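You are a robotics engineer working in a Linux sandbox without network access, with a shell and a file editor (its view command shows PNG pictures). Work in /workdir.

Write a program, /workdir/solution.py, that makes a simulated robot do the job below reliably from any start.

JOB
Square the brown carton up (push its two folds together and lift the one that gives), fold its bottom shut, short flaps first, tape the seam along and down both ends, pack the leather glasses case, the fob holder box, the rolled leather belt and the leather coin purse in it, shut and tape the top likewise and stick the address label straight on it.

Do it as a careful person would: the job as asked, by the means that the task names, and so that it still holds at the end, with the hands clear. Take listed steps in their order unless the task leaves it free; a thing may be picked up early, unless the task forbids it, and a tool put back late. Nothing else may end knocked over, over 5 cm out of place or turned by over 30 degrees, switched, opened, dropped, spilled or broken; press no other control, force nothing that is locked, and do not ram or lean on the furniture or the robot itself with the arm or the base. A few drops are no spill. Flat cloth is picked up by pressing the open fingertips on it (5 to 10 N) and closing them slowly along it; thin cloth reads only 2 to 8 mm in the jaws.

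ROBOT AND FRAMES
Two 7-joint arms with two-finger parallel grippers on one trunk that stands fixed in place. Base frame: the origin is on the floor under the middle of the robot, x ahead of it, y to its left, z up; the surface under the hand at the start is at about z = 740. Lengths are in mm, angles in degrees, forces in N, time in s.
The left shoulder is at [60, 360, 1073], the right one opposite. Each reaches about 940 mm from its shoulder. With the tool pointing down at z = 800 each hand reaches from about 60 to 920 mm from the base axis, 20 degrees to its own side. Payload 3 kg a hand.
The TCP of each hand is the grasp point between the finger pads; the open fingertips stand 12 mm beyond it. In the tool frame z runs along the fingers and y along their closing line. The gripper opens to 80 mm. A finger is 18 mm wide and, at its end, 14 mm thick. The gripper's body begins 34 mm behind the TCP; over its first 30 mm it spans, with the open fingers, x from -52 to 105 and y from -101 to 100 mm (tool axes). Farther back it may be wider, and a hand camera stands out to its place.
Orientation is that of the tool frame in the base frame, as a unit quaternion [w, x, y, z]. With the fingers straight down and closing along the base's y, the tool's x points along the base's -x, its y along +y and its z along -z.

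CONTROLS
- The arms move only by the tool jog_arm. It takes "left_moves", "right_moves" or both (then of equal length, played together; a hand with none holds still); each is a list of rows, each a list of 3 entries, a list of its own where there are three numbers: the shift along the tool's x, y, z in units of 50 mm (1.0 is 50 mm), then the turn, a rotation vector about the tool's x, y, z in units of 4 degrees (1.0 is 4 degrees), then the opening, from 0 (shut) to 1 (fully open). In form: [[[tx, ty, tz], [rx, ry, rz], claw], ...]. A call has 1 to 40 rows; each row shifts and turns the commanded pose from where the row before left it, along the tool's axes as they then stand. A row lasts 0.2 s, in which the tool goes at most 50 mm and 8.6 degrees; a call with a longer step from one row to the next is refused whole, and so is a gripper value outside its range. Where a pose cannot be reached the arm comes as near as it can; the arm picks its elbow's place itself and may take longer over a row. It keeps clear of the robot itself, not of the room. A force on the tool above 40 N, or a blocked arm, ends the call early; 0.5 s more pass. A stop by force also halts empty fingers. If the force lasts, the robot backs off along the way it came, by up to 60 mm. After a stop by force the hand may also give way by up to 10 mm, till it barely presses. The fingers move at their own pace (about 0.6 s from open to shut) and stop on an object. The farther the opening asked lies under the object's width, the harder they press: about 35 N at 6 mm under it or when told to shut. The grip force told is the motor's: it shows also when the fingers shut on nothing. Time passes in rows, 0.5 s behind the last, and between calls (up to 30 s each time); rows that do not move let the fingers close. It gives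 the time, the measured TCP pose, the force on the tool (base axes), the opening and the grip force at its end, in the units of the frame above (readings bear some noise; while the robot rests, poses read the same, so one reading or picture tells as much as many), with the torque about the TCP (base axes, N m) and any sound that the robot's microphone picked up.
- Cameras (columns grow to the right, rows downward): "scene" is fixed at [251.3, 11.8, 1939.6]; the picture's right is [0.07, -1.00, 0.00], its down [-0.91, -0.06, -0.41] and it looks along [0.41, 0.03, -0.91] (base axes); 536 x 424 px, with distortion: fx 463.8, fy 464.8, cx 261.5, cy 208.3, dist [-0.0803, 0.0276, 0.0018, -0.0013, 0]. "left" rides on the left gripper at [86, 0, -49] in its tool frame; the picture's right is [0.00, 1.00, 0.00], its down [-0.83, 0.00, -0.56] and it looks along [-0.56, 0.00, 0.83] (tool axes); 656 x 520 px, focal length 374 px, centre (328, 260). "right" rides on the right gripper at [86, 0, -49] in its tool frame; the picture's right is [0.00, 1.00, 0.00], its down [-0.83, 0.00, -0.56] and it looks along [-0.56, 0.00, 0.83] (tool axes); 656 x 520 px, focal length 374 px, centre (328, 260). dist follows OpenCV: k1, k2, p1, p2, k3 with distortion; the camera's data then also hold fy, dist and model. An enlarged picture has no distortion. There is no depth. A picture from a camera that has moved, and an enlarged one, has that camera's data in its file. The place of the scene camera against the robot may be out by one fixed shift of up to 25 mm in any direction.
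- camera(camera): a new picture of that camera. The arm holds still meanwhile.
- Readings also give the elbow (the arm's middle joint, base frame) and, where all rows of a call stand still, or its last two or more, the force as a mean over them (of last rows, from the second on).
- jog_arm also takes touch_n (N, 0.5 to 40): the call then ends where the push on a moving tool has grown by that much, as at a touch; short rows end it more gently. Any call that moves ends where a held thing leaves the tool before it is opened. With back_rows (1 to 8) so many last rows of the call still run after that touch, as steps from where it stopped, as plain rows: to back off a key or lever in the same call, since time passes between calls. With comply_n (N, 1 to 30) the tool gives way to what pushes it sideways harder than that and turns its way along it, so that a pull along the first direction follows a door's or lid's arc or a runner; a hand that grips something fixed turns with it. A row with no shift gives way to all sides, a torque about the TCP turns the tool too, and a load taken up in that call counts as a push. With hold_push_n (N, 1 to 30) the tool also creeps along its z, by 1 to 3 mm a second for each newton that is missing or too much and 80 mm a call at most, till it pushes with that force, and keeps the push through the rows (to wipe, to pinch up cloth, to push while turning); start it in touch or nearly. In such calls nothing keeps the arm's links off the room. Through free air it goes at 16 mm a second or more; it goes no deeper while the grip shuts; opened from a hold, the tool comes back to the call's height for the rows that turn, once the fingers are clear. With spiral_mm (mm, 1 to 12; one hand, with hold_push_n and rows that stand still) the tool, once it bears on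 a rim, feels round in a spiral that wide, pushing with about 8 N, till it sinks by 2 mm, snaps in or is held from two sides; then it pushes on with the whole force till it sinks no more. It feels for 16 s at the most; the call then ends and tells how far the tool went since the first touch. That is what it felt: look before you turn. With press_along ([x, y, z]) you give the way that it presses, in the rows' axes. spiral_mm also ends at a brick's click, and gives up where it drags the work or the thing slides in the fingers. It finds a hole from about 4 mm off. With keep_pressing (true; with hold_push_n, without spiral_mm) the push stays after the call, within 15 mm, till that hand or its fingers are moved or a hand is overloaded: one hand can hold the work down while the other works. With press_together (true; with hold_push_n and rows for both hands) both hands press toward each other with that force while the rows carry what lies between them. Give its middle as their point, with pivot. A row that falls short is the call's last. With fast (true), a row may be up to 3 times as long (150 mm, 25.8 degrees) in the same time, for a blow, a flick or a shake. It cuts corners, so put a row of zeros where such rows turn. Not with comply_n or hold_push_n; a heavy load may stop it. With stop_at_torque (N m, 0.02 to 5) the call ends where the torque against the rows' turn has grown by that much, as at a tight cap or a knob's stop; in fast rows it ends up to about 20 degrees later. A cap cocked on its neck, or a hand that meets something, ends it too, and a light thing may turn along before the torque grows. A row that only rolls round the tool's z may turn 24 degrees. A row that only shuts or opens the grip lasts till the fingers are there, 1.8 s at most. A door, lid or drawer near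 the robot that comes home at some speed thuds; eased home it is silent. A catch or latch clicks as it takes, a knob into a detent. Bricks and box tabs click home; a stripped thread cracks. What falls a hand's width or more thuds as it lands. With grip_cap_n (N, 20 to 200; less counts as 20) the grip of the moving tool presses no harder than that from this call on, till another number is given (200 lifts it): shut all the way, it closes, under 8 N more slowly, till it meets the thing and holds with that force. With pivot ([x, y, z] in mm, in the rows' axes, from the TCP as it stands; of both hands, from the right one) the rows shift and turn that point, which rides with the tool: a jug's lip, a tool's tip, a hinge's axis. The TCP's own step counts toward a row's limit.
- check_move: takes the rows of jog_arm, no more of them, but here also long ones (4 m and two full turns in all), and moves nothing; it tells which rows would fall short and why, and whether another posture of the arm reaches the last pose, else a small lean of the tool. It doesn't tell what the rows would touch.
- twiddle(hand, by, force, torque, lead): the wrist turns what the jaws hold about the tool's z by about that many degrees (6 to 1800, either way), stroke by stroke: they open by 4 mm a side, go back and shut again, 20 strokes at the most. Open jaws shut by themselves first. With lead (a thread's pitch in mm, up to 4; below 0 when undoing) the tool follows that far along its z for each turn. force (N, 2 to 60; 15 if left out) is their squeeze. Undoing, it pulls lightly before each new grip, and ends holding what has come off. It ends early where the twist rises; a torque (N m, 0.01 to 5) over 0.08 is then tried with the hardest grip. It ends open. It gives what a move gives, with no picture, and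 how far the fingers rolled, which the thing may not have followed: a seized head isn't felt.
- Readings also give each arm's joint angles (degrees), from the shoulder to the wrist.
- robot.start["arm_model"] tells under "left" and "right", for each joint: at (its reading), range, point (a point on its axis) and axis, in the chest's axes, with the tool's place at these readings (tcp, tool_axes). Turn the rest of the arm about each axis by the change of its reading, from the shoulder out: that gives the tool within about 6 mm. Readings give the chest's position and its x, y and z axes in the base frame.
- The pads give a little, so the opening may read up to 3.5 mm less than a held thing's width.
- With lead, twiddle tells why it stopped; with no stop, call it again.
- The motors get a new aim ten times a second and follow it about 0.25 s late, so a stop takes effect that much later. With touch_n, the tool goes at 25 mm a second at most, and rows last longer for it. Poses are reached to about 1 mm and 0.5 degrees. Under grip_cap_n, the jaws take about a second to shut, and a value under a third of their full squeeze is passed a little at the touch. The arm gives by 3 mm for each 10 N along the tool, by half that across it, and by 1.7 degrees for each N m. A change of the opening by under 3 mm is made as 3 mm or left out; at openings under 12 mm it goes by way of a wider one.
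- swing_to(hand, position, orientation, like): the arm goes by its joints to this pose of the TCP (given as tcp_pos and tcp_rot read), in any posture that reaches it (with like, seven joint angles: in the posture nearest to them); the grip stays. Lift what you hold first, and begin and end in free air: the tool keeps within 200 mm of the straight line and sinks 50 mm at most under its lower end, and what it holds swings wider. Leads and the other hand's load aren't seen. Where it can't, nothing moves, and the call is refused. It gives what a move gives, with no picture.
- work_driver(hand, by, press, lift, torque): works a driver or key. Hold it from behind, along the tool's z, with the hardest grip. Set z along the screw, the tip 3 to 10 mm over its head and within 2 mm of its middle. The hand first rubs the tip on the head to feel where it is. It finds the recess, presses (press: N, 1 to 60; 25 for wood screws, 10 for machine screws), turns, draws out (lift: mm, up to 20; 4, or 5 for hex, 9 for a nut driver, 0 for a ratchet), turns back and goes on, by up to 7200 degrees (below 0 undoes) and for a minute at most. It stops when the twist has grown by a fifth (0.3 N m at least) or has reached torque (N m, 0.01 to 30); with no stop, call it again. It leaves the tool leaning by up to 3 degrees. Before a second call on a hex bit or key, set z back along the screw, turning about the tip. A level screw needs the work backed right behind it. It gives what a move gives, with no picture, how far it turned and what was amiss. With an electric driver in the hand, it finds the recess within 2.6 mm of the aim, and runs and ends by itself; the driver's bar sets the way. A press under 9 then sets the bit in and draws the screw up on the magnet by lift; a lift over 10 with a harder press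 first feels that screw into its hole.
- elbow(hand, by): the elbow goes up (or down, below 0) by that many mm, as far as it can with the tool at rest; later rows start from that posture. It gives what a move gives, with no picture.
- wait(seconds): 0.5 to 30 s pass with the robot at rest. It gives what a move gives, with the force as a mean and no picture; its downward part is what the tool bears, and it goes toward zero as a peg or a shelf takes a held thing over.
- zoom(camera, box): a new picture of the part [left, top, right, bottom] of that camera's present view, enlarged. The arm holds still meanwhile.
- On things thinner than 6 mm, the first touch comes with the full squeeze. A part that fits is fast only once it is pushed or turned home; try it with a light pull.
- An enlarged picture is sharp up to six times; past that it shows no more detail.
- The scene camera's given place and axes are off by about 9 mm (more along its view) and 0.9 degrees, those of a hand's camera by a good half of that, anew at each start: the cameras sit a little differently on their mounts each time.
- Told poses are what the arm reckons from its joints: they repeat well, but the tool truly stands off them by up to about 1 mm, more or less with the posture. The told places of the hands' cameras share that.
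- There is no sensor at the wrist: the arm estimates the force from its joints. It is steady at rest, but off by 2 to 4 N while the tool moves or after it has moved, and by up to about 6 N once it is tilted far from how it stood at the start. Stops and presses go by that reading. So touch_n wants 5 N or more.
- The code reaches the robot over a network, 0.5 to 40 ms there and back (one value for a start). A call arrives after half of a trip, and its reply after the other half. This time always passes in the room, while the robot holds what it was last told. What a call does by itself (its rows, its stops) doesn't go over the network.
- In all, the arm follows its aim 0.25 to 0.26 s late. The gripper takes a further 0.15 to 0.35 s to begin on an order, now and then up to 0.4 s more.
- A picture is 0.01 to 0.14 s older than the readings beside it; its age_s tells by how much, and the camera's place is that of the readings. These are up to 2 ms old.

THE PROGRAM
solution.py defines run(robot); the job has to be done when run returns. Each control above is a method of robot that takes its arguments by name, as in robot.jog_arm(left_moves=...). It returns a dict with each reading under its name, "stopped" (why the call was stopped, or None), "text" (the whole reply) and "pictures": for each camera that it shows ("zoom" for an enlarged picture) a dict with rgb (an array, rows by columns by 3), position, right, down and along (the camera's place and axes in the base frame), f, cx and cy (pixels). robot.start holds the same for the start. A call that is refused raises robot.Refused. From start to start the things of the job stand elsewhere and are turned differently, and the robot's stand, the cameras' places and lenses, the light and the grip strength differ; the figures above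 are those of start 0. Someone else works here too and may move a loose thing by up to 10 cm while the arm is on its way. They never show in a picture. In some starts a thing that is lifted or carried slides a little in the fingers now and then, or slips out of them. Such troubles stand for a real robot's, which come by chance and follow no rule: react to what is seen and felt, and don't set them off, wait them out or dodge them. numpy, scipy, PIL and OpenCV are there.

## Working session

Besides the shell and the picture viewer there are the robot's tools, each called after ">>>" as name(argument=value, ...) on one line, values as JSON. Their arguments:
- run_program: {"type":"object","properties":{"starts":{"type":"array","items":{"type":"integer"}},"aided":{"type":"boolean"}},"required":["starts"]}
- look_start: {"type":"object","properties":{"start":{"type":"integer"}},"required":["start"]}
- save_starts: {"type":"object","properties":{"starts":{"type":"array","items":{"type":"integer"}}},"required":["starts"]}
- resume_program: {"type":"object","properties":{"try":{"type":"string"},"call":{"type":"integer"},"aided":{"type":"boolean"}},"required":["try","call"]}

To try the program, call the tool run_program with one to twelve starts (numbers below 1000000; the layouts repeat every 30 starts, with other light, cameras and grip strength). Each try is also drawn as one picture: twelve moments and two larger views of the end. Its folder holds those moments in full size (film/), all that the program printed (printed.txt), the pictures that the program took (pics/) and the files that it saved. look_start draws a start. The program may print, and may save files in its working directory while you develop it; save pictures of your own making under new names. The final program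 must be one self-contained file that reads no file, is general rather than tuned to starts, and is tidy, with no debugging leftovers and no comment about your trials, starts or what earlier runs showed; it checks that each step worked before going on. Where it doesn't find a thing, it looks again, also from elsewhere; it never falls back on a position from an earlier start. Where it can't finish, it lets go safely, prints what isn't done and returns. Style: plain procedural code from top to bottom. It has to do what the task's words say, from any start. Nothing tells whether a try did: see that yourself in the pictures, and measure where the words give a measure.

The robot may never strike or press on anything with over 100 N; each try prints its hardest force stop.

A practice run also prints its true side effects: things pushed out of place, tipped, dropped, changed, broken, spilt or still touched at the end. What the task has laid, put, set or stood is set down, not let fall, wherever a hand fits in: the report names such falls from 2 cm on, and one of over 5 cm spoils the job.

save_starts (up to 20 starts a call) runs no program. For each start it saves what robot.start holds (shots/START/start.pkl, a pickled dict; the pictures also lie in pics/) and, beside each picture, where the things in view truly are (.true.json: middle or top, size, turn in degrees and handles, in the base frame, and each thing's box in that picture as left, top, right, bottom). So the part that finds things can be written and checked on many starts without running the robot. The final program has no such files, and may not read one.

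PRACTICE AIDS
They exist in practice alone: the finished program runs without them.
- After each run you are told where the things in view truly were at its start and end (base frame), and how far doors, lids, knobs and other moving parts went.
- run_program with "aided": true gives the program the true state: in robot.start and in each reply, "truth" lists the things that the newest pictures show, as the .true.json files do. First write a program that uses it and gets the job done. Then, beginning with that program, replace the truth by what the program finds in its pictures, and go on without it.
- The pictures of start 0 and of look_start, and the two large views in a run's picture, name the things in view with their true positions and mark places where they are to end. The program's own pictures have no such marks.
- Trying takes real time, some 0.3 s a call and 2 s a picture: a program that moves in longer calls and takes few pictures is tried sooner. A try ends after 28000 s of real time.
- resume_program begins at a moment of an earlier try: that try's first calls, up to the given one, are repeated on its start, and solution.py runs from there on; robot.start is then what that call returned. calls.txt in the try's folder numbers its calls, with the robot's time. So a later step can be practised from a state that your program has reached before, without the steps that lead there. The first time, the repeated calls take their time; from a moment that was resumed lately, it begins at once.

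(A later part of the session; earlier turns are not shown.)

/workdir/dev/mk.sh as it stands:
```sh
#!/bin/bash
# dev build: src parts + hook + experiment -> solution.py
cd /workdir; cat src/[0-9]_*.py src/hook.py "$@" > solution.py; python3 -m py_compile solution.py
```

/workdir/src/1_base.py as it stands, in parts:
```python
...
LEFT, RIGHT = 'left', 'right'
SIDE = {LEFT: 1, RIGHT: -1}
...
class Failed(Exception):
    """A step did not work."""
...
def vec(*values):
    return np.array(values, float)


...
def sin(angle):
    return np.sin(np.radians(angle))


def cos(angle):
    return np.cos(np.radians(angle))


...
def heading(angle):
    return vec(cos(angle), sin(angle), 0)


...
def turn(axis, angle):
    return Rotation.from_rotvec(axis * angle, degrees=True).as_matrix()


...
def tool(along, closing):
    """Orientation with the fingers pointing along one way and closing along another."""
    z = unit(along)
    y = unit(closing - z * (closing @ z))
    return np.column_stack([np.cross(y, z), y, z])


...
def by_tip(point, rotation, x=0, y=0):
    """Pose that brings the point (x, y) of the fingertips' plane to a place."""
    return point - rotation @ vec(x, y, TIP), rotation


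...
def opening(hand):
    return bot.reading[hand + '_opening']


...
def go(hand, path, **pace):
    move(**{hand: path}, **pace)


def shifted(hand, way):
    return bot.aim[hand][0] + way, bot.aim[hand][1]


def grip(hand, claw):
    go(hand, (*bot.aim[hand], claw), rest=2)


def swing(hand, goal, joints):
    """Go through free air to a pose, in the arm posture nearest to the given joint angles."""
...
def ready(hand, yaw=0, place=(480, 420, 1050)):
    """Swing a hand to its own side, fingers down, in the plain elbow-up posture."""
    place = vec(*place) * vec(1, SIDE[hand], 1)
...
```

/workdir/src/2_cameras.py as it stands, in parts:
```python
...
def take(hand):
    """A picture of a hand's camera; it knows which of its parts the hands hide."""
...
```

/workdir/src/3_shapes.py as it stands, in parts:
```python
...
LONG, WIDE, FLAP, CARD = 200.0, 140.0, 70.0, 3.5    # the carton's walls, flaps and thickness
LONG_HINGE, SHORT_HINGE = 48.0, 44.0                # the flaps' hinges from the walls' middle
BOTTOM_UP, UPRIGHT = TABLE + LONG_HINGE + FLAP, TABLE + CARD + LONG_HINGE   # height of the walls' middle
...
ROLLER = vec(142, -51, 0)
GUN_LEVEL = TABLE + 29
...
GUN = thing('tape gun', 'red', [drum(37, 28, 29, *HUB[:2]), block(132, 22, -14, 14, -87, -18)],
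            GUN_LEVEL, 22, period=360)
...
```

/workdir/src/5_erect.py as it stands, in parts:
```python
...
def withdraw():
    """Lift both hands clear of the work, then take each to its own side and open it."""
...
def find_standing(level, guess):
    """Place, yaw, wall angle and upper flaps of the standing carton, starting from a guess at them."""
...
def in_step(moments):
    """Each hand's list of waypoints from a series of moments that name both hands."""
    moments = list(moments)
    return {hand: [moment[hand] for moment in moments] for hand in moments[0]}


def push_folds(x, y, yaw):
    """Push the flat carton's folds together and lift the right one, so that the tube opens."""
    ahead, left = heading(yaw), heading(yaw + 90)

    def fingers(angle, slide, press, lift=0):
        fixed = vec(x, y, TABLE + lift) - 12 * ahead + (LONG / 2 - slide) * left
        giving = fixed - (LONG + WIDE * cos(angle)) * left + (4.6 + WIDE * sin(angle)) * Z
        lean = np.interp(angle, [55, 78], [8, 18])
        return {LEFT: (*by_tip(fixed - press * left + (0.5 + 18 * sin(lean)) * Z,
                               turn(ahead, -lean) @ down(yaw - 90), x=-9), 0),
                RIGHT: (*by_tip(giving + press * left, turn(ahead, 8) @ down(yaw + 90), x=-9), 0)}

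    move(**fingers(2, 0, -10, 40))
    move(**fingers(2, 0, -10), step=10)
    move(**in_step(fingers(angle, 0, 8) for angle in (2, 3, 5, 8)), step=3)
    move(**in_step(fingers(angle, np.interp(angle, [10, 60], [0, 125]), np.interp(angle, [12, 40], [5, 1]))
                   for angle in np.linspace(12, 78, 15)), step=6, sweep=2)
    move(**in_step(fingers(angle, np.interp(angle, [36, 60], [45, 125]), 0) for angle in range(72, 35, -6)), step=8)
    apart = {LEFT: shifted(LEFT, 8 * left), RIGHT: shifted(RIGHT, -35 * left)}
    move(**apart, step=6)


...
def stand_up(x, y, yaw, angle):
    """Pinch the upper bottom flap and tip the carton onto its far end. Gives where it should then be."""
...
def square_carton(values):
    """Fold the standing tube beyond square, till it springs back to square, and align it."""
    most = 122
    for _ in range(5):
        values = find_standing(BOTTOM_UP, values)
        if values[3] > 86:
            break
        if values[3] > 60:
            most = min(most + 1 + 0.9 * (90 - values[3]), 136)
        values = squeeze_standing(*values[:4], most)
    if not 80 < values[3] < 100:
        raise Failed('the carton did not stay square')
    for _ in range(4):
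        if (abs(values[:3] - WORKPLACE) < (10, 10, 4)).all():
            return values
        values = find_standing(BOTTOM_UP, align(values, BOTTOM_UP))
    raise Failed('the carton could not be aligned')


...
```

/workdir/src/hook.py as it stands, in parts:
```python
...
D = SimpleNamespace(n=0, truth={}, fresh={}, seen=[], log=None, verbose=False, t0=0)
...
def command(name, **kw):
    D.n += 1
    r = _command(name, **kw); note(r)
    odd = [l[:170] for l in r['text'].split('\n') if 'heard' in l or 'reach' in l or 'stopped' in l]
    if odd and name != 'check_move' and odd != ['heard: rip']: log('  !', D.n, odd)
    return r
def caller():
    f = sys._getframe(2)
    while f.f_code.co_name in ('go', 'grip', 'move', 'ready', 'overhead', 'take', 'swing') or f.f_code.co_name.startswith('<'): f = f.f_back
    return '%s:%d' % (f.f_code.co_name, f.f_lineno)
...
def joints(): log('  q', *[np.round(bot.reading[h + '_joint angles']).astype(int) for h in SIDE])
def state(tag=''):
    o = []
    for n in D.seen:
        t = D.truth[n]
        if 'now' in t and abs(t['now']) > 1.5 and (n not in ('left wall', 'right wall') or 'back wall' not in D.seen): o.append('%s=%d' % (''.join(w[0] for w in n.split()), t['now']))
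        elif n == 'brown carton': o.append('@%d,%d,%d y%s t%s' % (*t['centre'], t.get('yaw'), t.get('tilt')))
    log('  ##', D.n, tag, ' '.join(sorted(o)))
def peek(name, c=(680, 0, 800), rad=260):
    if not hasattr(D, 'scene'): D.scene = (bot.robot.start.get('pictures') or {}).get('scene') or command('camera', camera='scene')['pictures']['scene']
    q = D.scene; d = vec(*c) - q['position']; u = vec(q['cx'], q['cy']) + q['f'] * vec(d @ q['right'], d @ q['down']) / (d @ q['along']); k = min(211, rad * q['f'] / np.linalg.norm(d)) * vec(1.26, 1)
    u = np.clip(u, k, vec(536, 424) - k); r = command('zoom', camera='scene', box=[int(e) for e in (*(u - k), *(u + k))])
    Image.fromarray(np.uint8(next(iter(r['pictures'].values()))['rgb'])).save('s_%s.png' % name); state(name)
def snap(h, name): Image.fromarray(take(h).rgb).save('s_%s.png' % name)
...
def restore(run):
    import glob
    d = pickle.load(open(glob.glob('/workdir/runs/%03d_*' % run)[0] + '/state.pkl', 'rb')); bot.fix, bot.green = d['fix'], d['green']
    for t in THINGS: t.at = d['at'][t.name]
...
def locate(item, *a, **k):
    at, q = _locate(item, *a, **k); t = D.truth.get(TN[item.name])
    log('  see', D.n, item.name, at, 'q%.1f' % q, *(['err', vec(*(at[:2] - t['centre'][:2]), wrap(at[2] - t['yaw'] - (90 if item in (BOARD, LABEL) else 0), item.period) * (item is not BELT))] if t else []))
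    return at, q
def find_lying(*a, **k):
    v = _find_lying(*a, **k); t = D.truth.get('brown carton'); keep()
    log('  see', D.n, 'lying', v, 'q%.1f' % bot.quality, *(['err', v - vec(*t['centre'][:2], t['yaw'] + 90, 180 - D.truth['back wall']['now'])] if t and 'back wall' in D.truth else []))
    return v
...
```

View /workdir/tmp/m.png

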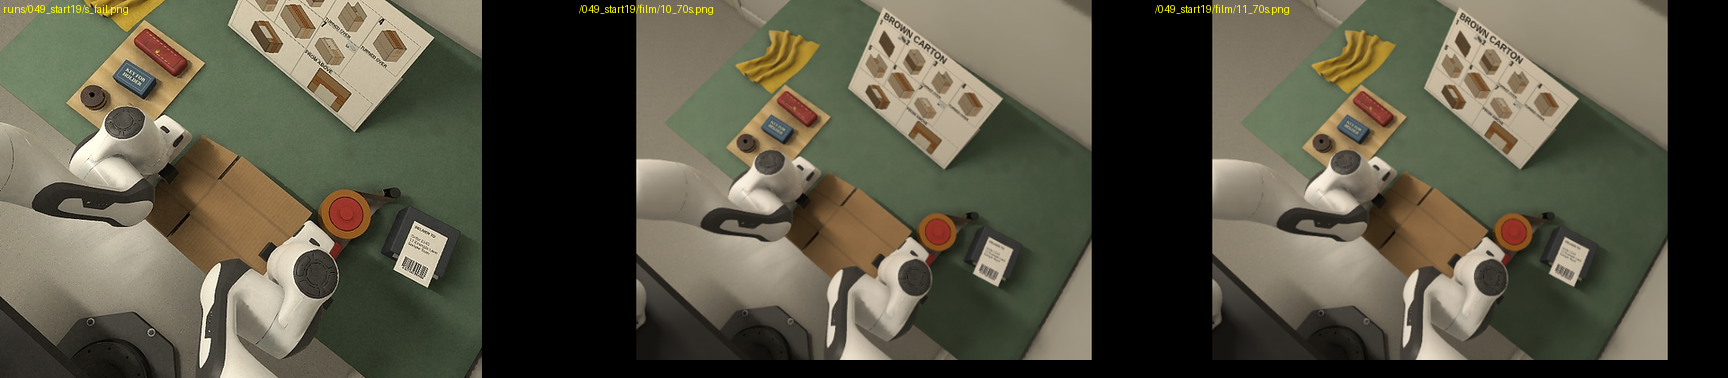

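```bash
cd /workdir; cat >> src/hook.py <<'E'
_move1 = move
def stepwise(on=True):
    """split every move into one call per waypoint, with a log line and truth for each"""
    global move
    def split(step=45, sweep=8, rest=0, **paths):
        paths = {h: p if isinstance(p, list) else [p] for h, p in paths.items()}
        for k in range(max(map(len, paths.values()))):
            _move1(step, sweep, rest, **{h: p[min(k, len(p) - 1)] for h, p in paths.items()})
            if on == 2: command('camera', camera='scene'); state()
    move = split if on else _move1; D.verbose = bool(on)
E
sed -i "s/'take', 'swing') or/'take', 'swing', 'split') or/" src/hook.py
cat > dev/x2.py <<'E'
def main():
    restore(48); stepwise()
    push_folds(616.9,102.6,-2.3); peek('a'); stepwise(False)
    v=find_lying(32)
    v=stand_up(*v); peek('stood')
    v=square_carton(v); peek('square')
E
dev/mk.sh dev/x2.py
```

```text
(no output)
```

>>> resume_program(try="049_start19", call=41, aided=true)

```text
start 19: the program ran to its end; ended at 215 s after 93 calls; force stops 0; side effects: none; picture: runs/050_start19/film.png
truly, at the start (base frame, mm): brown carton middle [728.0, 50.0, 742.0], turned -124.0 degrees; leather glasses case middle [834.0, 346.0, 761.0], turned -93.0 degrees; brown carton inside top [693.0, 73.0, 813.0], turned -124.0 degrees; fob holder box middle [739.0, 346.0, 763.0], turned -86.0 degrees; rolled leather belt middle [644.0, 395.0, 760.0], turned 120.0 degrees; leather coin purse middle [647.0, 295.0, 757.0], turned -2.0 degrees; address label middle [797.0, -409.0, 815.0], turned -80.0 degrees; brown carton right bottom flap middle [567.0, -47.0, 744.0], turned to -0.0 degrees (shut 90.0, open 0.0); brown carton back bottom flap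 middle [580.0, -20.0, 751.0], turned to 0.0 degrees (shut 90.0, open 0.0); brown carton right wall middle [633.0, -92.0, 744.0], turned to 2.0 degrees (shut 90.0, open 0.0); order board middle [739.0, 346.0, 743.0], turned -90.0 degrees; brown carton back wall middle [650.0, -67.0, 751.0], turned to 178.0 degrees (shut 90.0, open 0.0)
truly, at the end (base frame, mm): brown carton middle [675.0, 36.0, 859.0], turned 180.0 degrees; leather glasses case middle [834.0, 346.0, 761.0], turned -93.0 degrees; brown carton inside top [675.0, -35.0, 901.0], turned 180.0 degrees; fob holder box middle [739.0, 346.0, 763.0], turned -86.0 degrees; rolled leather belt middle [644.0, 395.0, 760.0], turned 120.0 degrees; leather coin purse middle [647.0, 295.0, 757.0], turned -2.0 degrees; address label middle [797.0, -409.0, 815.0], turned -80.0 degrees; brown carton back bottom flap middle [659.0, -106.0, 943.0], turned to -0.0 degrees (shut 90.0, open 0.0); brown carton front bottom flap middle [675.0, 36.0, 943.0], turned to 0.0 degrees (shut 90.0, open 0.0); brown carton right bottom flap middle [566.0, -35.0, 939.0], turned to -0.0 degrees (shut 90.0, open 0.0); brown carton left bottom flap middle [769.0, -35.0, 939.0], turned to 0.0 degrees (shut 90.0, open 0.0); brown carton back wall middle [659.0, -106.0, 859.0], turned to 96.6 degrees (shut 90.0, open 0.0); brown carton right wall middle [566.0, -35.0, 859.0], turned to 83.4 degrees (shut 90.0, open 0.0); brown carton left wall middle [769.0, -35.0, 859.0], turned to 83.4 degrees (shut 90.0, open 0.0); brown carton back top flap middle [659.0, -106.0, 775.0], turned to 0.2 degrees (shut 90.0, open 0.0); brown carton front top flap middle [675.0, 36.0, 775.0], turned to 0.3 degrees (shut 90.0, open 0.0)
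truly, parts that move: brown carton right bottom flap turns from 90 (shut) to 0 (open) degrees: -0 at the start, -0 to -0 on the way, -0 at the end; brown carton back bottom flap turns from 90 (shut) to 0 (open) degrees: 0 at the start, -6.1 to 0.5 on the way, -0 at the end; brown carton right wall turns from 90 (shut) to 0 (open) degrees: 2 at the start, 2 to 131.6 on the way, 83.4 at the end; brown carton back wall turns from 90 (shut) to 0 (open) degrees: 178 at the start, 48.4 to 178 on the way, 96.6 at the end; brown carton left wall turns from 90 (shut) to 0 (open) degrees: 2 at the start, 2 to 131.6 on the way, 83.4 at the end; brown carton left bottom flap turns from 90 (shut) to 0 (open) degrees: 0 at the start, 0 to 0 on the way, 0 at the end; brown carton back top flap turns from 90 (shut) to 0 (open) degrees: 0 at the start, 0 to 0.2 on the way, 0.2 at the end; brown carton left top flap turns from 90 (shut) to 0 (open) degrees: 0 at the start, 0 to 0 on the way, 0 at the end
```

```bash
cd /workdir; d=$(ls -d runs/* | tail -1); cat $d/log.txt $d/printed.txt | sed 's/push_folds:5/p/' | cut -c1-150
```

```text
1 p82 l (610 224 794) e(1 -0 1) F(-1 -1 2) o0 
1 p82 r (593 -157 801) e(-2 0 0) F(-0 1 0) o0 
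2 p83 l (611 224 754) e(1 0 1) F(0 -1 2) o0 
2 p83 r (593 -157 761) e(-1 0 1) F(-0 0 0) o0 
3 p84 l (611 212 754) e(2 7 0) F(-0 14 2) o0 
3 p84 r (595 -147 760) e(-0 -8 -1) F(-1 -15 2) o0 
4 p84 l (611 213 754) e(2 7 0) F(-0 15 3) o0 
4 p84 r (595 -147 761) e(-0 -7 -1) F(-1 -16 1) o0 
5 p84 l (611 213 754) e(2 7 0) F(-0 15 2) o0 
5 p84 r (595 -146 766) e(-1 -8 -1) F(-1 -15 0) o0 
6 p84 l (611 213 754) e(2 7 0) F(-0 14 3) o0 
6 p84 r (595 -146 774) e(-1 -8 -0) F(-1 -15 1) o0 
7 p85 l (610 208 754) e(2 4 0) F(0 10 1) o0 
7 p85 r (594 -149 784) e(-1 -5 -1) F(-1 -8 0) o0 
8 p85 l (610 197 753) e(1 5 -0) F(-1 11 1) o0 
8 p85 r (593 -159 795) e(-1 -5 -0) F(0 -9 1) o0 
9 p85 l (609 187 754) e(1 6 -0) F(-1 13 2) o0 
9 p85 r (594 -168 807) e(-1 -5 1) F(-1 -10 2) o0 
10 p85 l (609 176 754) e(1 6 -0) F(-0 13 2) o0 
10 p85 r (593 -176 816) e(-1 -5 -1) F(-1 -10 1) o0 
11 p85 l (608 162 754) e(1 3 -0) F(0 7 0) o0 
11 p85 r (593 -181 827) e(-1 -4 -0) F(-1 -6 0) o0 
12 p85 l (607 151 753) e(0 3 -0) F(1 5 -0) o0 
12 p85 r (592 -186 836) e(-1 -2 -0) F(0 -4 1) o0 
13 p85 l (607 140 753) e(1 3 -0) F(0 6 -0) o0 
13 p85 r (592 -192 846) e(-1 -3 0) F(-0 -4 0) o0 
14 p85 l (606 127 754) e(0 2 -0) F(0 4 -1) o0 
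14 p85 r (592 -195 854) e(-1 -2 0) F(-1 -3 1) o0 
15 p85 l (606 115 754) e(1 2 -0) F(-1 5 0) o0 
15 p85 r (592 -198 861) e(-1 -2 -1) F(0 -3 0) o0 
16 p85 l (606 104 754) e(1 2 -0) F(-1 5 1) o0 
16 p85 r (592 -200 870) e(-0 -1 0) F(-1 -3 0) o0 
17 p85 l (605 91 754) e(0 1 -0) F(-3 5 4) o0 
17 p85 r (592 -203 876) e(-1 -2 0) F(0 -2 1) o0 
18 p85 l (606 90 755) e(1 1 1) F(-1 3 2) o0 
18 p85 r (592 -195 882) e(-1 -2 1) F(-1 -4 1) o0 
19 p85 l (606 91 756) e(2 2 1) F(-1 6 3) o0 
19 p85 r (593 -185 887) e(-0 -3 1) F(-1 -6 2) o0 
20 p85 l (607 92 757) e(2 3 2) F(-2 7 5) o0 
20 p85 r (593 -174 890) e(-1 -3 1) F(-0 -6 2) o0 
21 p85 l (607 92 757) e(3 3 2) F(-0 6 1) o0 
21 p85 r (594 -163 893) e(-1 -2 1) F(-0 -7 3) o0 
22 p87 l (605 90 755) e(1 -0 1) F(-1 0 2) o0 
22 p87 r (593 -177 891) e(-0 -1 3) F(-1 -2 6) o0 
23 p87 l (605 90 755) e(1 1 1) F(-2 0 0) o0 
23 p87 r (592 -190 884) e(-1 -1 1) F(-0 -2 0) o0 
24 p87 l (605 89 754) e(1 -0 0) F(-1 2 -1) o0 
24 p87 r (592 -203 877) e(-1 -1 0) F(-0 -1 1) o0 
25 p87 l (606 109 754) e(1 0 0) F(-3 -2 0) o0 
25 p87 r (592 -195 868) e(-1 -0 -0) F(-1 -1 0) o0 
26 p87 l (607 128 754) e(1 -1 0) F(-2 -1 -0) o0 
26 p87 r (592 -188 859) e(-1 -2 0) F(-1 -2 0) o0 
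27 p87 l (608 148 754) e(1 -0 0) F(0 -0 1) o0 
27 p87 r (593 -177 849) e(-1 -0 0) F(-0 -1 1) o0 
28 p87 l (608 168 754) e(1 -1 -0) F(-1 -1 4) o0 
28 p87 r (593 -167 838) e(-1 -1 0) F(-1 -1 0) o0 
29 p89 l (608 176 754) e(0 -0 -0) F(-1 0 1) o0 
29 p89 r (592 -201 838) e(-1 -0 -0) F(0 0 1) o0 
  ## 31 a @616,56,742 y-93.0 t0 bw=149
  see 36 lying [615.2  55.7  -2.7  31.3] q1.5 err [-0.8 -0.3  0.3  0.4]
43 stand_up:632 r (700 -0 963) e(1 -0 4) F(-1 -1 5) o3 
44 stand_up:633 r (700 -0 963) e(1 -0 4) F(-1 -0 0) o32 
  ## 46 stood @608,49,859 y-90.0 t90 bw=141
  see 51 standing [655  -6 -90  38   1   0   1   1] q1.6 err [1.1 0.5] yaw 0.1 ang 38
  see 66 standing [657   1  49  82   1   1   1   0] q1.6 err [0.2 0. ] yaw -0.6 ang 82
  see 80 standing [659   1  44  89   1   1   1   0] q1.5 err [0.3 0. ] yaw -0.1 ang 89
  see 92 standing [669 -35   0  83   3   0   0   0] q1.6 err [ 1.4 -0.4] yaw -0.0 ang 83
  ## 93 square @675,36,859 y180.0 t90 bw=96
real s 163 robot s 215 calls 93
```

```bash
cd /workdir
python3 - <<'E'
s=open('src/5_erect.py').read()
s=s.replace("(0.5 + 18 * sin(lean))","(1.7 + 18 * sin(lean))").replace("np.interp(angle, [12, 40], [5, 1])","np.interp(angle, [12, 30], [4, 1])")
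s=s.replace("""    most = 122
""","""    most = 128
""").replace("values[3] > 86:","values[3] > 89:").replace("min(most + 1 + 0.9 * (90 - values[3]), 136)","min(most + 1 + 93 - values[3], 138)")
open('src/5_erect.py','w').write(s)
E
cat > src/6_shut.py <<'E'
# ---------------------------------------------------------------- folding an end shut
# At a flap, a fingertip's place is (inward, up) from the flap's hinge.

def carton_axes(values):
    return vec(values[0], values[1], 0), heading(values[2]), heading(values[2] + 90)


def at_long_flap(hand, values, level, inward, up, lean=30):
    """Pose of a hand's shut fingertips at the long flap on its side."""
    middle, seam, left = carton_axes(values)
    side = SIDE[hand]
    point = middle + side * (WIDE / 2 - inward) * left + (5 - 25 * side) * seam + (level + LONG_HINGE + up) * Z
    return (*by_tip(point, tool(-Z * cos(lean) - side * left * sin(lean), side * seam)), 0)


def fold_short_flaps(values, level, depth):
    """Each hand bends one short flap beyond level with the inner one of its open fingers."""
    middle, seam, left = carton_axes(values)

    def fingers(inward, up, lean=0, sink=0):
        moment = {}
        for hand, end in (LEFT, -1), (RIGHT, 1):
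            point = middle + end * (LONG / 2 - inward) * seam + (level + SHORT_HINGE + up - sink * depth[hand]) * Z
            rotation = turn(left, -lean * (end > 0)) @ tool(-Z, -end * seam)
            moment[hand] = (*by_tip(point, rotation, y=47), 1)
        return moment

    withdraw()
    move(**fingers(-24, 125, 15))
    move(**fingers(-24, 60, 15), step=25)
    move(**in_step([fingers(-5, 56, 15), fingers(12, 30, 10), fingers(26, 3), fingers(31, 0, sink=1)]), step=6)
    move(**in_step([fingers(24, 30), fingers(5, 100, 15)]), step=15)


def fold_long_flaps(values, level, depth):
    """The left hand keeps both short flaps down while the right long flap goes over them; then the left one."""
    middle, seam, left = carton_axes(values)
    stroke = [(-84, 15), (-64, 17), (-53, 31), (-40, 44), (-30, 60), (-12, 62), (4, 60), (18, 52), (29, 40),
              (39, 23), (42, 7), (42, 0)]

    def holding(along, up, tilt=0):
        point = middle + 32 * left + along * seam + (level + SHORT_HINGE + up) * Z
        return (*by_tip(point, turn(left, tilt) @ tool(-Z, seam)), 1)

    def pushing(hand, flap):
        points = stroke[0 if flap < -15 else 4:]
        return [at_long_flap(hand, values, level, *point) for point in [(points[0][0] - 15, 115), *points]]

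    right, left_over = pushing(RIGHT, values[4]), pushing(LEFT, values[6])
    withdraw()
    move(left=holding(8, 125, 15), right=right[0])
    move(left=holding(8, 64, 15), right=right[1], step=20)
    go(LEFT, [holding(-7, 38, 15), holding(0, 10, 5), holding(0, -depth)], step=5, sweep=3, rest=1)
    go(RIGHT, right[2:-3], step=5)
    go(LEFT, [holding(0, 105), left_over[0]], step=20)
    go(RIGHT, right[-3:], step=5)
    go(LEFT, left_over[1], step=20)
    go(LEFT, left_over[2:], step=5, rest=1)
    move(**in_step({hand: at_long_flap(hand, values, level, *point) for hand in SIDE}
                   for point in ((20, 50), (-30, 100))), step=12)


def shut_end(values, level):
    """Fold the upper flaps, short ones first. Gives the carton's values afterwards."""
    full = level == UPRIGHT
    fold_short_flaps(values, level, {LEFT: 11, RIGHT: 2} if full else {LEFT: 13, RIGHT: 13})
    values = find_standing(level, vec(*values[:5], 53, values[6], 53))
    fold_long_flaps(values, level, 4 if full else 11)
    return find_standing(level, vec(*values[:4], 50, 75, 50, 75))


# ---------------------------------------------------------------- taping

GUN_GRIP = vec(-38, -18, 0), tool(vec(sin(25), 0, -cos(25)), -Y)    # the hand's pose in the gun's frame


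def on_gun(at, back=0):
    """The hand's pose on the gun where it lies, or so far back along the fingers."""
    rotation = turn(Z, at[2])
    place = vec(at[0], at[1], GUN_LEVEL) + rotation @ (GUN_GRIP[0] - back * GUN_GRIP[1][:, 2])
    return place, rotation @ GUN_GRIP[1]


def with_roller(point, seam, lean):
    """The hand's pose that has the gun's roller at a point, its handle leaning toward the robot."""
    ahead, side = -Z * cos(lean) + seam * sin(lean), Z * sin(lean) + seam * cos(lean)
    axes = np.column_stack([ahead, side, np.cross(ahead, side)])
    return point + axes @ (bot.gun_grip[0] - ROLLER), axes @ bot.gun_grip[1]


def pick_gun():
    swing(RIGHT, on_gun(GUN.at, 260), [10, 10, 1, 115, 0, 50, -170])
    go(RIGHT, (*on_gun(GUN.at, 130), 0.7), rest=1)
    GUN.at, quality = locate(GUN, [take(RIGHT)], (560, 900, -480, -100))
    go(RIGHT, on_gun(GUN.at, 50))
    go(RIGHT, on_gun(GUN.at), step=12)
    grip(RIGHT, 0)
    if not 15 < opening(RIGHT) < 28:
        raise Failed('the tape gun was missed')
    bot.gun_grip = GUN_GRIP
    take(RIGHT)
    go(RIGHT, shifted(RIGHT, 50 * Z), step=15, rest=1)
    take(RIGHT)


def return_gun():
    place, rotation = on_gun(GUN.at)
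    go(RIGHT, with_roller(vec(640, -250, 880), X, 0))
    go(RIGHT, [(place + 200 * Z, rotation), (place + 20 * Z, rotation)], step=30)
    go(RIGHT, (place, rotation), step=6, rest=1)
    grip(RIGHT, 0.6)
    go(RIGHT, on_gun(GUN.at, 120), step=25)


def lay_tape(values, level):
    """Roll tape up the far wall, along the seam and down the near wall, and cut it there."""
    middle, seam, left = carton_axes(values)
    top, wall = level + LONG_HINGE + CARD + 1, LONG / 2 + CARD

    def roller(along, up, lean=0):
        return with_roller(middle + along * seam + (top + up) * Z, seam, lean)

    def holding(along, up, aside=0):
        point = middle + along * seam + aside * left + (top + up) * Z
        return (*by_tip(point, turn(left, -12) @ tool(-Z, left), x=9), 0.8)

    go(RIGHT, [shifted(RIGHT, 200 * Z), with_roller(middle + 125 * seam - 200 * left + (top - 20) * Z, seam, 0)])
    go(LEFT, [holding(-75, 110), holding(-75, 45)])
    go(LEFT, holding(-75, -7), step=8)
    go(RIGHT, roller(wall + 25, -40), rest=1)
    take(RIGHT)
    go(RIGHT, roller(wall + 7, -40), step=3, rest=2)
    go(RIGHT, [roller(wall + 7, -5)] + [roller(wall + 8 * cos(a), 8 * sin(a)) for a in (0, 30, 60, 90)]
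       + [roller(60, 7)], step=4)
    go(LEFT, [holding(-75, 50), holding(-20, 90, 230)], step=30)
    go(RIGHT, [roller(-20, 7, 25), roller(-96, 7, 38)], step=6, sweep=3)
    go(LEFT, [holding(55, 60, 180), holding(55, 25)])
    go(LEFT, holding(55, -7), step=8)
    go(RIGHT, [roller(-wall - 8 * sin(a), 8 * cos(a), 38 + a / 13) for a in (0, 30, 60, 90)]
       + [roller(-wall - 8, -76, 45)], step=4, sweep=2)
    bot.heard = ''
    for lean in 38, 34, 30:
        go(RIGHT, roller(-wall - 9.5, -76, lean), step=4, sweep=2, rest=2)
        if 'snap' in bot.heard:
            break
    go(RIGHT, [roller(-wall - 35, -72, 36), roller(-wall - 35, 40, 30)], step=12)
    go(LEFT, [holding(55, 50), holding(0, 120, 330)], step=30)


def tape_end(values, level):
    withdraw()
    ready(LEFT)
    pick_gun()
    lay_tape(values, level)
    return_gun()
    return find_standing(level, vec(*values[:4], 90, 90, 90, 90))


E
cat > dev/x2.py <<'E'
def main():
    restore(50); D.verbose=True
    v=vec(669,-35,0,83,0,0,0,0)
    v=shut_end(v,BOTTOM_UP); peek('shut')
    v=tape_end(v,BOTTOM_UP); peek('taped')
E
dev/mk.sh dev/x2.py; tail -2 runs/050_start19/calls.txt
```

```text
133 214.6 s camera
134 215.2 s zoom
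```

```bash
cd /workdir; ls; ls src dev runs | head -150; wc -l src/*.py
```

```text
__pycache__
dev
pics
runs
shots
solution.py
src
start0
tmp
dev:
b.sh
e1.py
e10.py
e11.py
e12.py
e13.py
e14.py
e15.py
e16.py
e17.py
e18.py
e19.py
e2.py
e3.py
e4.py
e4b.py
e5.py
e6.py
e7.py
e8.py
e9.py
e9b.py
geo.py
kin.py
lib.py
mk.sh
off.py
show.py
tp.py
x1.py
x2.py

runs:
003_start27
004_start27
005_start27
006_start27
007_start27
008_start27
009_start27
010_start27
011_start27
012_start27
013_start27
014_start27
015_start27
016_start27
017_start27
018_start27
019_start27
020_start27
021_start27
022_start27
023_start27
024_start27
025_start27
026_start27
027_start27
028_start27
029_start27
030_start27
031_start27
032_start27
033_start27
034_start27
035_start27
036_start27
037_start27
038_start27
039_start27
040_start27
041_start27
042_start27
043_start27
044_start27
045_start27
046_start27
047_start19
048_start19
049_start19
050_start19

src:
1_base.py
2_cameras.py
3_shapes.py
4_vision.py
5_erect.py
6_shut.py
hook.py
  174 src/1_base.py
  102 src/2_cameras.py
   96 src/3_shapes.py
  112 src/4_vision.py
  231 src/5_erect.py
  158 src/6_shut.py
  102 src/hook.py
  975 total
```

```bash
cd /workdir; cat src/1_base.py src/2_cameras.py src/3_shapes.py
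```

```text
"""Erects a flat carton, packs it, tapes it shut and labels it.

Lengths are in mm and angles in degrees, all in the base frame. A pose is a pair
(position, rotation matrix); a waypoint may add the gripper's opening as a third entry.
"""
from itertools import combinations
from types import SimpleNamespace

import cv2
import numpy as np
from scipy.optimize import least_squares, minimize
from scipy.spatial.transform import Rotation

LEFT, RIGHT = 'left', 'right'
SIDE = {LEFT: 1, RIGHT: -1}
X, Y, Z = np.eye(3)
TABLE = 740.0
TIP = 12.0                  # fingertips beyond the TCP

bot = SimpleNamespace(robot=None, reading=None, aim={}, claw={}, fix={}, green={}, heard='')


class Failed(Exception):
    """A step did not work."""


# ---------------------------------------------------------------- geometry

def vec(*values):
    return np.array(values, float)


def unit(v):
    return v / np.linalg.norm(v, axis=-1, keepdims=True)


def sin(angle):
    return np.sin(np.radians(angle))


def cos(angle):
    return np.cos(np.radians(angle))


def wrap(angle, period=360):
    return (angle + period / 2) % period - period / 2


def heading(angle):
    return vec(cos(angle), sin(angle), 0)


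def bearing(v):
    return np.degrees(np.arctan2(v[1], v[0]))


def turn(axis, angle):
    return Rotation.from_rotvec(axis * angle, degrees=True).as_matrix()


def turn_between(a, b):
    """Rotation vector from orientation a to b, in a's axes."""
    return Rotation.from_matrix(a.T @ b).as_rotvec(degrees=True)


def tool(along, closing):
    """Orientation with the fingers pointing along one way and closing along another."""
    z = unit(along)
    y = unit(closing - z * (closing @ z))
    return np.column_stack([np.cross(y, z), y, z])


def down(yaw=0):
    """Fingers straight down, the hand camera looking toward the heading yaw."""
    return tool(-Z, heading(yaw + 90))


def by_tip(point, rotation, x=0, y=0):
    """Pose that brings the point (x, y) of the fingertips' plane to a place."""
    return point - rotation @ vec(x, y, TIP), rotation


# ---------------------------------------------------------------- motion

def command(name, **arguments):
    try:
        reply = getattr(bot.robot, name)(**arguments)
    except bot.robot.Refused as refusal:
        raise Failed(f'{name} was refused: {refusal}')
    if 'left_tcp_pos' in reply:
        bot.reading = reply
    bot.heard += ''.join(line for line in reply['text'].splitlines() if 'heard' in line)
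    return reply


def pose(hand):
    w, x, y, z = bot.reading[hand + '_tcp_rot']
    return vec(*bot.reading[hand + '_tcp_pos']), Rotation.from_quat([x, y, z, w]).as_matrix()


def force(hand):
    return vec(*bot.reading[hand + '_wrist_force'])


def opening(hand):
    return bot.reading[hand + '_opening']


def plan_rows(paths, step, sweep):
    """Rows that take each hand through its waypoints in step, and where each hand ends."""
    now = {hand: (*bot.aim[hand], bot.claw[hand]) for hand in paths}
    rows = {hand: [] for hand in paths}
    for k in range(max(map(len, paths.values()))):
        legs = {}
        for hand, path in paths.items():
            place, rotation, claw = now[hand]
            goal = path[min(k, len(path) - 1)]
            now[hand] = goal[0], goal[1], goal[2] if len(goal) > 2 else claw
            legs[hand] = goal[0] - place, rotation, turn_between(rotation, goal[1])
        count = int(np.ceil(max(max(np.linalg.norm(way) / step, np.linalg.norm(spin) / sweep, 0.5)
                                for way, _, spin in legs.values())))
        for hand, (way, rotation, spin) in legs.items():
            for i in range(count):
                axes = rotation @ turn(spin, i / count)
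                rows[hand].append([list(axes.T @ way / count / 50), list(spin / count / 4),
                                   float(now[hand][2])])
    return rows, now


def move(step=45, sweep=8, rest=0, **paths):
    """Take the named hands through a waypoint, or a list of them, at step mm and sweep degrees a row."""
    paths = {hand: path if isinstance(path, list) else [path] for hand, path in paths.items()}
    rows, ends = plan_rows(paths, step, sweep)
    for hand in paths:
        rows[hand] += [[[0, 0, 0], [0, 0, 0], float(ends[hand][2])]] * rest
        bot.claw[hand] = ends[hand][2]
    for first in range(0, max(map(len, rows.values())), 40):
        reply = command('jog_arm', **{hand + '_moves': rows[hand][first:first + 40] for hand in paths})
        if reply['stopped'] or 'out of reach' in reply['text']:
            for hand in paths:
                bot.aim[hand] = pose(hand)
            raise Failed(reply['stopped'] or 'a pose was out of reach')
    for hand in paths:
        bot.aim[hand] = ends[hand][:2]


def go(hand, path, **pace):
    move(**{hand: path}, **pace)


def shifted(hand, way):
    return bot.aim[hand][0] + way, bot.aim[hand][1]


def grip(hand, claw):
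    go(hand, (*bot.aim[hand], claw), rest=2)


def swing(hand, goal, joints):
    """Go through free air to a pose, in the arm posture nearest to the given joint angles."""
    x, y, z, w = Rotation.from_matrix(goal[1]).as_quat().tolist()
    reply = command('swing_to', hand=hand, position=goal[0].tolist(), orientation=[w, x, y, z],
                    like=[float(angle) for angle in joints])
    bot.aim[hand] = pose(hand) if reply['stopped'] else goal[:2]
    if reply['stopped']:
        raise Failed(reply['stopped'])


def ready(hand, yaw=0, place=(480, 420, 1050)):
    """Swing a hand to its own side, fingers down, in the plain elbow-up posture."""
    place = vec(*place) * vec(1, SIDE[hand], 1)
    swing(hand, (place, down(yaw)), [0, -10, 0, 135, 0, 55, SIDE[hand] * yaw])


# ---------------------------------------------------------------- cameras

def corrected(picture, fix):
    """The picture with its camera's place and axes set right by a shift and a turn in its mount."""
    mount = picture.mount
    return SimpleNamespace(**{**vars(picture), 'place': picture.told_place + mount @ fix[:3],
                              'axes': turn(mount @ fix[3:], 1) @ picture.told_axes})


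def take(hand):
    """A picture of a hand's camera; it knows which of its parts the hands hide."""
    data = command('camera', camera=hand)['pictures'][hand]
    picture = SimpleNamespace(
        camera=hand, rgb=np.asarray(data['rgb'], np.uint8), f=data['f'], centre=vec(data['cx'], data['cy']),
        told_place=vec(*data['position']), mount=pose(hand)[1],
        told_axes=np.column_stack([unit(vec(*data[axis])) for axis in ('right', 'down', 'along')]),
        hands=[solid for other in SIDE for solid in hand_shape(other)[3 if other == hand else 0:]])
    return corrected(picture, bot.fix[hand])


def look_pose(target, yaw, distance, lean=0):
    """Pose from which a hand camera, facing the heading yaw, has a point well clear of the fingers."""
    rotation = turn(heading(yaw - 90), lean) @ down(yaw)
    return target - rotation @ (vec(86, 0, -49) + distance * vec(-0.46, 0, 0.89)), rotation


def project(picture, points):
    seen = (points - picture.place) @ picture.axes
    return picture.centre + picture.f * seen[..., :2] / np.maximum(seen[..., 2:], 1)


def rays(picture, pixels):
    flat = (pixels - picture.centre) / picture.f
    return unit(np.concatenate([flat, np.ones_like(flat[..., :1])], -1) @ picture.axes.T)


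def features(picture):
    grey = cv2.cvtColor(picture.rgb, cv2.COLOR_RGB2GRAY)
    grey = cv2.normalize(cv2.GaussianBlur(grey, (0, 0), 0.7), None, 0, 255, cv2.NORM_MINMAX)
    points, marks = cv2.SIFT_create(1500, contrastThreshold=0.015, enable_precise_upscale=True
                                    ).detectAndCompute(grey, None)
    return np.array([point.pt for point in points]), marks


def ray_gaps(a, b, pixels_a, pixels_b):
    """How far the rays of matched pixels miss each other (in pixels), and where they come closest."""
    u, v, base = rays(a, pixels_a), rays(b, pixels_b), b.place - a.place
    normal = np.cross(u, v)
    size = np.linalg.norm(normal, axis=1) + 1e-9
    range_a = np.sum(np.cross(base, v) * normal, 1) / size ** 2
    range_b = np.sum(np.cross(base, u) * normal, 1) / size ** 2
    gaps = normal @ base / size / np.hypot(range_a / a.f, range_b / b.f)
    return gaps, a.place + u * range_a[:, None]


def fit_cameras(pictures):
    """Find the hand cameras' mounting errors, so that the rays of features seen twice meet."""
    found, pairs = [features(picture) for picture in pictures], []
    for i, j in combinations(range(len(pictures)), 2):
        if np.linalg.norm(pictures[i].place - pictures[j].place) < 60:
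            continue
        matches = [best for best, second in cv2.BFMatcher().knnMatch(found[i][1], found[j][1], k=2)
                   if best.distance < 0.75 * second.distance]
        if len(matches) < 5:
            continue
        a, b = found[i][0][[m.queryIdx for m in matches]], found[j][0][[m.trainIdx for m in matches]]
        gaps, points = ray_gaps(pictures[i], pictures[j], a, b)
        keep = (abs(gaps) < 35) & (abs(points - vec(800, 0, 850)) < vec(400, 650, 220)).all(1)
        if keep.sum() >= 5:
            pairs.append((i, j, a[keep], b[keep]))
    spread = np.repeat([5, 0.5, 5, 0.5], 3)

    def misses(fixes):
        fix = dict(zip(SIDE, fixes.reshape(2, 6)))
        views = [corrected(picture, fix[picture.camera]) for picture in pictures]
        return np.concatenate([ray_gaps(views[i], views[j], a, b)[0] for i, j, a, b in pairs]
                              + [0.5 * fixes / spread])

    fixes = np.zeros(12)
    for scale in (10, 3, 1):
        fixes = least_squares(misses, fixes, loss='cauchy', f_scale=scale, x_scale=spread, max_nfev=25).x
    bot.fix = dict(zip(SIDE, fixes.reshape(2, 6)))
    return np.sum(abs(misses(fixes)) < 1)


def calibrate_cameras():
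    """Look at the table's things from several sides with each hand."""
    pictures = []
    for hand, side in SIDE.items():
        ready(hand)
    for hand, side in SIDE.items():
        for x, y, z, yaw, lean in ((660, 370, 980, 0, 0), (700, 370, 1000, 0, -25), (720, 420, 980, -75, 0),
                                   (720, 120, 1000, -20, 10), (700, 60, 1020, 10, -15), (720, 260, 980, 65, 0)):
            rotation = turn(heading(side * yaw - 90), lean) @ down(side * yaw)
            go(hand, (vec(x, side * y, z), rotation), rest=1)
            pictures.append(take(hand))
        ready(hand)
    if fit_cameras(pictures) < 100:
        raise Failed('the cameras could not be matched to each other')
    return [corrected(picture, bot.fix[picture.camera]) for picture in pictures]


# ---------------------------------------------------------------- shapes
# A shape is a list of convex solids, each given by its corners.

LONG, WIDE, FLAP, CARD = 200.0, 140.0, 70.0, 3.5    # the carton's walls, flaps and thickness
LONG_HINGE, SHORT_HINGE = 48.0, 44.0                # the flaps' hinges from the walls' middle
BOTTOM_UP, UPRIGHT = TABLE + LONG_HINGE + FLAP, TABLE + CARD + LONG_HINGE   # height of the walls' middle
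CORNERS = np.array([[i, j, k] for i in (-1, 1) for j in (-1, 1) for k in (0, 1)], float)


def block(length, width, low, high, x=0, y=0):
    return CORNERS * vec(length / 2, width / 2, high - low) + vec(x, y, low)


def drum(radius, low, high, x=0, y=0):
    return np.array([heading(angle) * radius + vec(x, y, z) for angle in range(0, 360, 20) for z in (low, high)])


def placed(shape, x, y, yaw):
    rotation = turn(Z, yaw).T
    return [solid @ rotation + vec(x, y, 0) for solid in shape]


def tube(angle, upper, lower):
    """The carton about its middle, axis up and long walls along x, its walls meeting at an angle.

    upper and lower are each end's flaps (right, far, left, near), in degrees folded inward."""
    across = heading(angle)
    sides = [(-across * WIDE / 2, X, LONG), (X * LONG / 2, across, WIDE),
             (across * WIDE / 2, -X, LONG), (-X * LONG / 2, -across, WIDE)]
    shape = []
    for k, (middle, along, size) in enumerate(sides):
        out, hinge = vec(along[1], -along[0], 0), SHORT_HINGE if k % 2 else LONG_HINGE
        shape.append(middle - hinge * Z + CORNERS @ [along * size / 2, out * CARD / 2, 2 * hinge * Z]
                     + out * CARD / 2)
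        for way, fold in (Z, upper[k]), (-Z, lower[k]):
            reach, face = way * cos(fold) - out * sin(fold), out * cos(fold) + way * sin(fold)
            shape.append(middle + way * hinge + face * CARD / 2
                         + CORNERS @ [along * (size / 2 - 2), face * CARD / 2, reach * FLAP])
    return shape


def standing(level, x, y, yaw, angle, *flaps):
    """The carton on end: bottom up on its open top flaps, or upright on its shut bottom."""
    shape = tube(angle, flaps, [0 if level == BOTTOM_UP else 90] * 4)
    return placed([solid + level * Z for solid in shape], x, y, yaw)


def lying(x, y, yaw, angle):
    """The carton on the long wall with its middle at (x, y), axis toward yaw, opened to the right."""
    axes = np.array([-Y, Z, -X])
    middle = heading(angle) * WIDE / 2 @ axes + (TABLE + CARD) * Z
    return placed([solid @ axes + middle for solid in tube(angle, [0] * 4, [0] * 4)], x, y, yaw)


def rounded(length, width, height):
    return [np.vstack([block(length - 14, width, 4, height - 4), block(length, width - 14, 4, height - 4),
                       block(length - 14, width - 14, 0, height)])]


BOARD_TOP = TABLE + 6
LABEL_TOP = TABLE + 75
HUB = vec(38.5, 7.5, 29)        # the gun's hub and roller, from its middle
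ROLLER = vec(142, -51, 0)
GUN_LEVEL = TABLE + 29


def thing(name, colour, shape, level, top, size=None, period=180):
    return SimpleNamespace(name=name, colour=colour, shape=shape, level=level, top=top, size=size,
                           period=period, at=None)


BOARD = thing('order board', 'not green', [block(290, 200, 0, 6)], TABLE, 6)
GUN = thing('tape gun', 'red', [drum(37, 28, 29, *HUB[:2]), block(132, 22, -14, 14, -87, -18)],
            GUN_LEVEL, 22, period=360)
LABEL = thing('address label', 'white', [block(114, 76, 0, 0)], LABEL_TOP, 0)
CASE = thing('glasses case', 'red', rounded(145, 52, 30), BOARD_TOP, 24, (145, 52, 30))
FOB_BOX = thing('fob holder box', 'blue', [block(88, 55, 0, 34)], BOARD_TOP, 26, (88, 55, 34))
BELT = thing('belt', 'dark brown', [drum(28, 0, 28)], BOARD_TOP, 22, (58, 58, 28), period=10)
PURSE = thing('coin purse', 'tan', rounded(78, 54, 22), BOARD_TOP, 16, (78, 54, 22))


def shape_at(item, x, y, yaw):
    return placed([solid + item.level * Z for solid in item.shape], x, y, yaw)


def hand_shape(hand):
    """A hand with its fingers and wrist, a little oversize, where it is now."""
    place, rotation = pose(hand)
    half = opening(hand) / 2
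    parts = [block(70, 215, -110, -30), block(50, 40, -90, -40, 88), drum(55, -260, -100)]
    for side in 1, -1:
        parts += [np.vstack([block(24, 20, 0, 15, 0, side * (half + 7)),
                             block(28, 32, -34, -15, 0, side * (half + 15))])]
    return [solid @ rotation.T + place for solid in parts]
```

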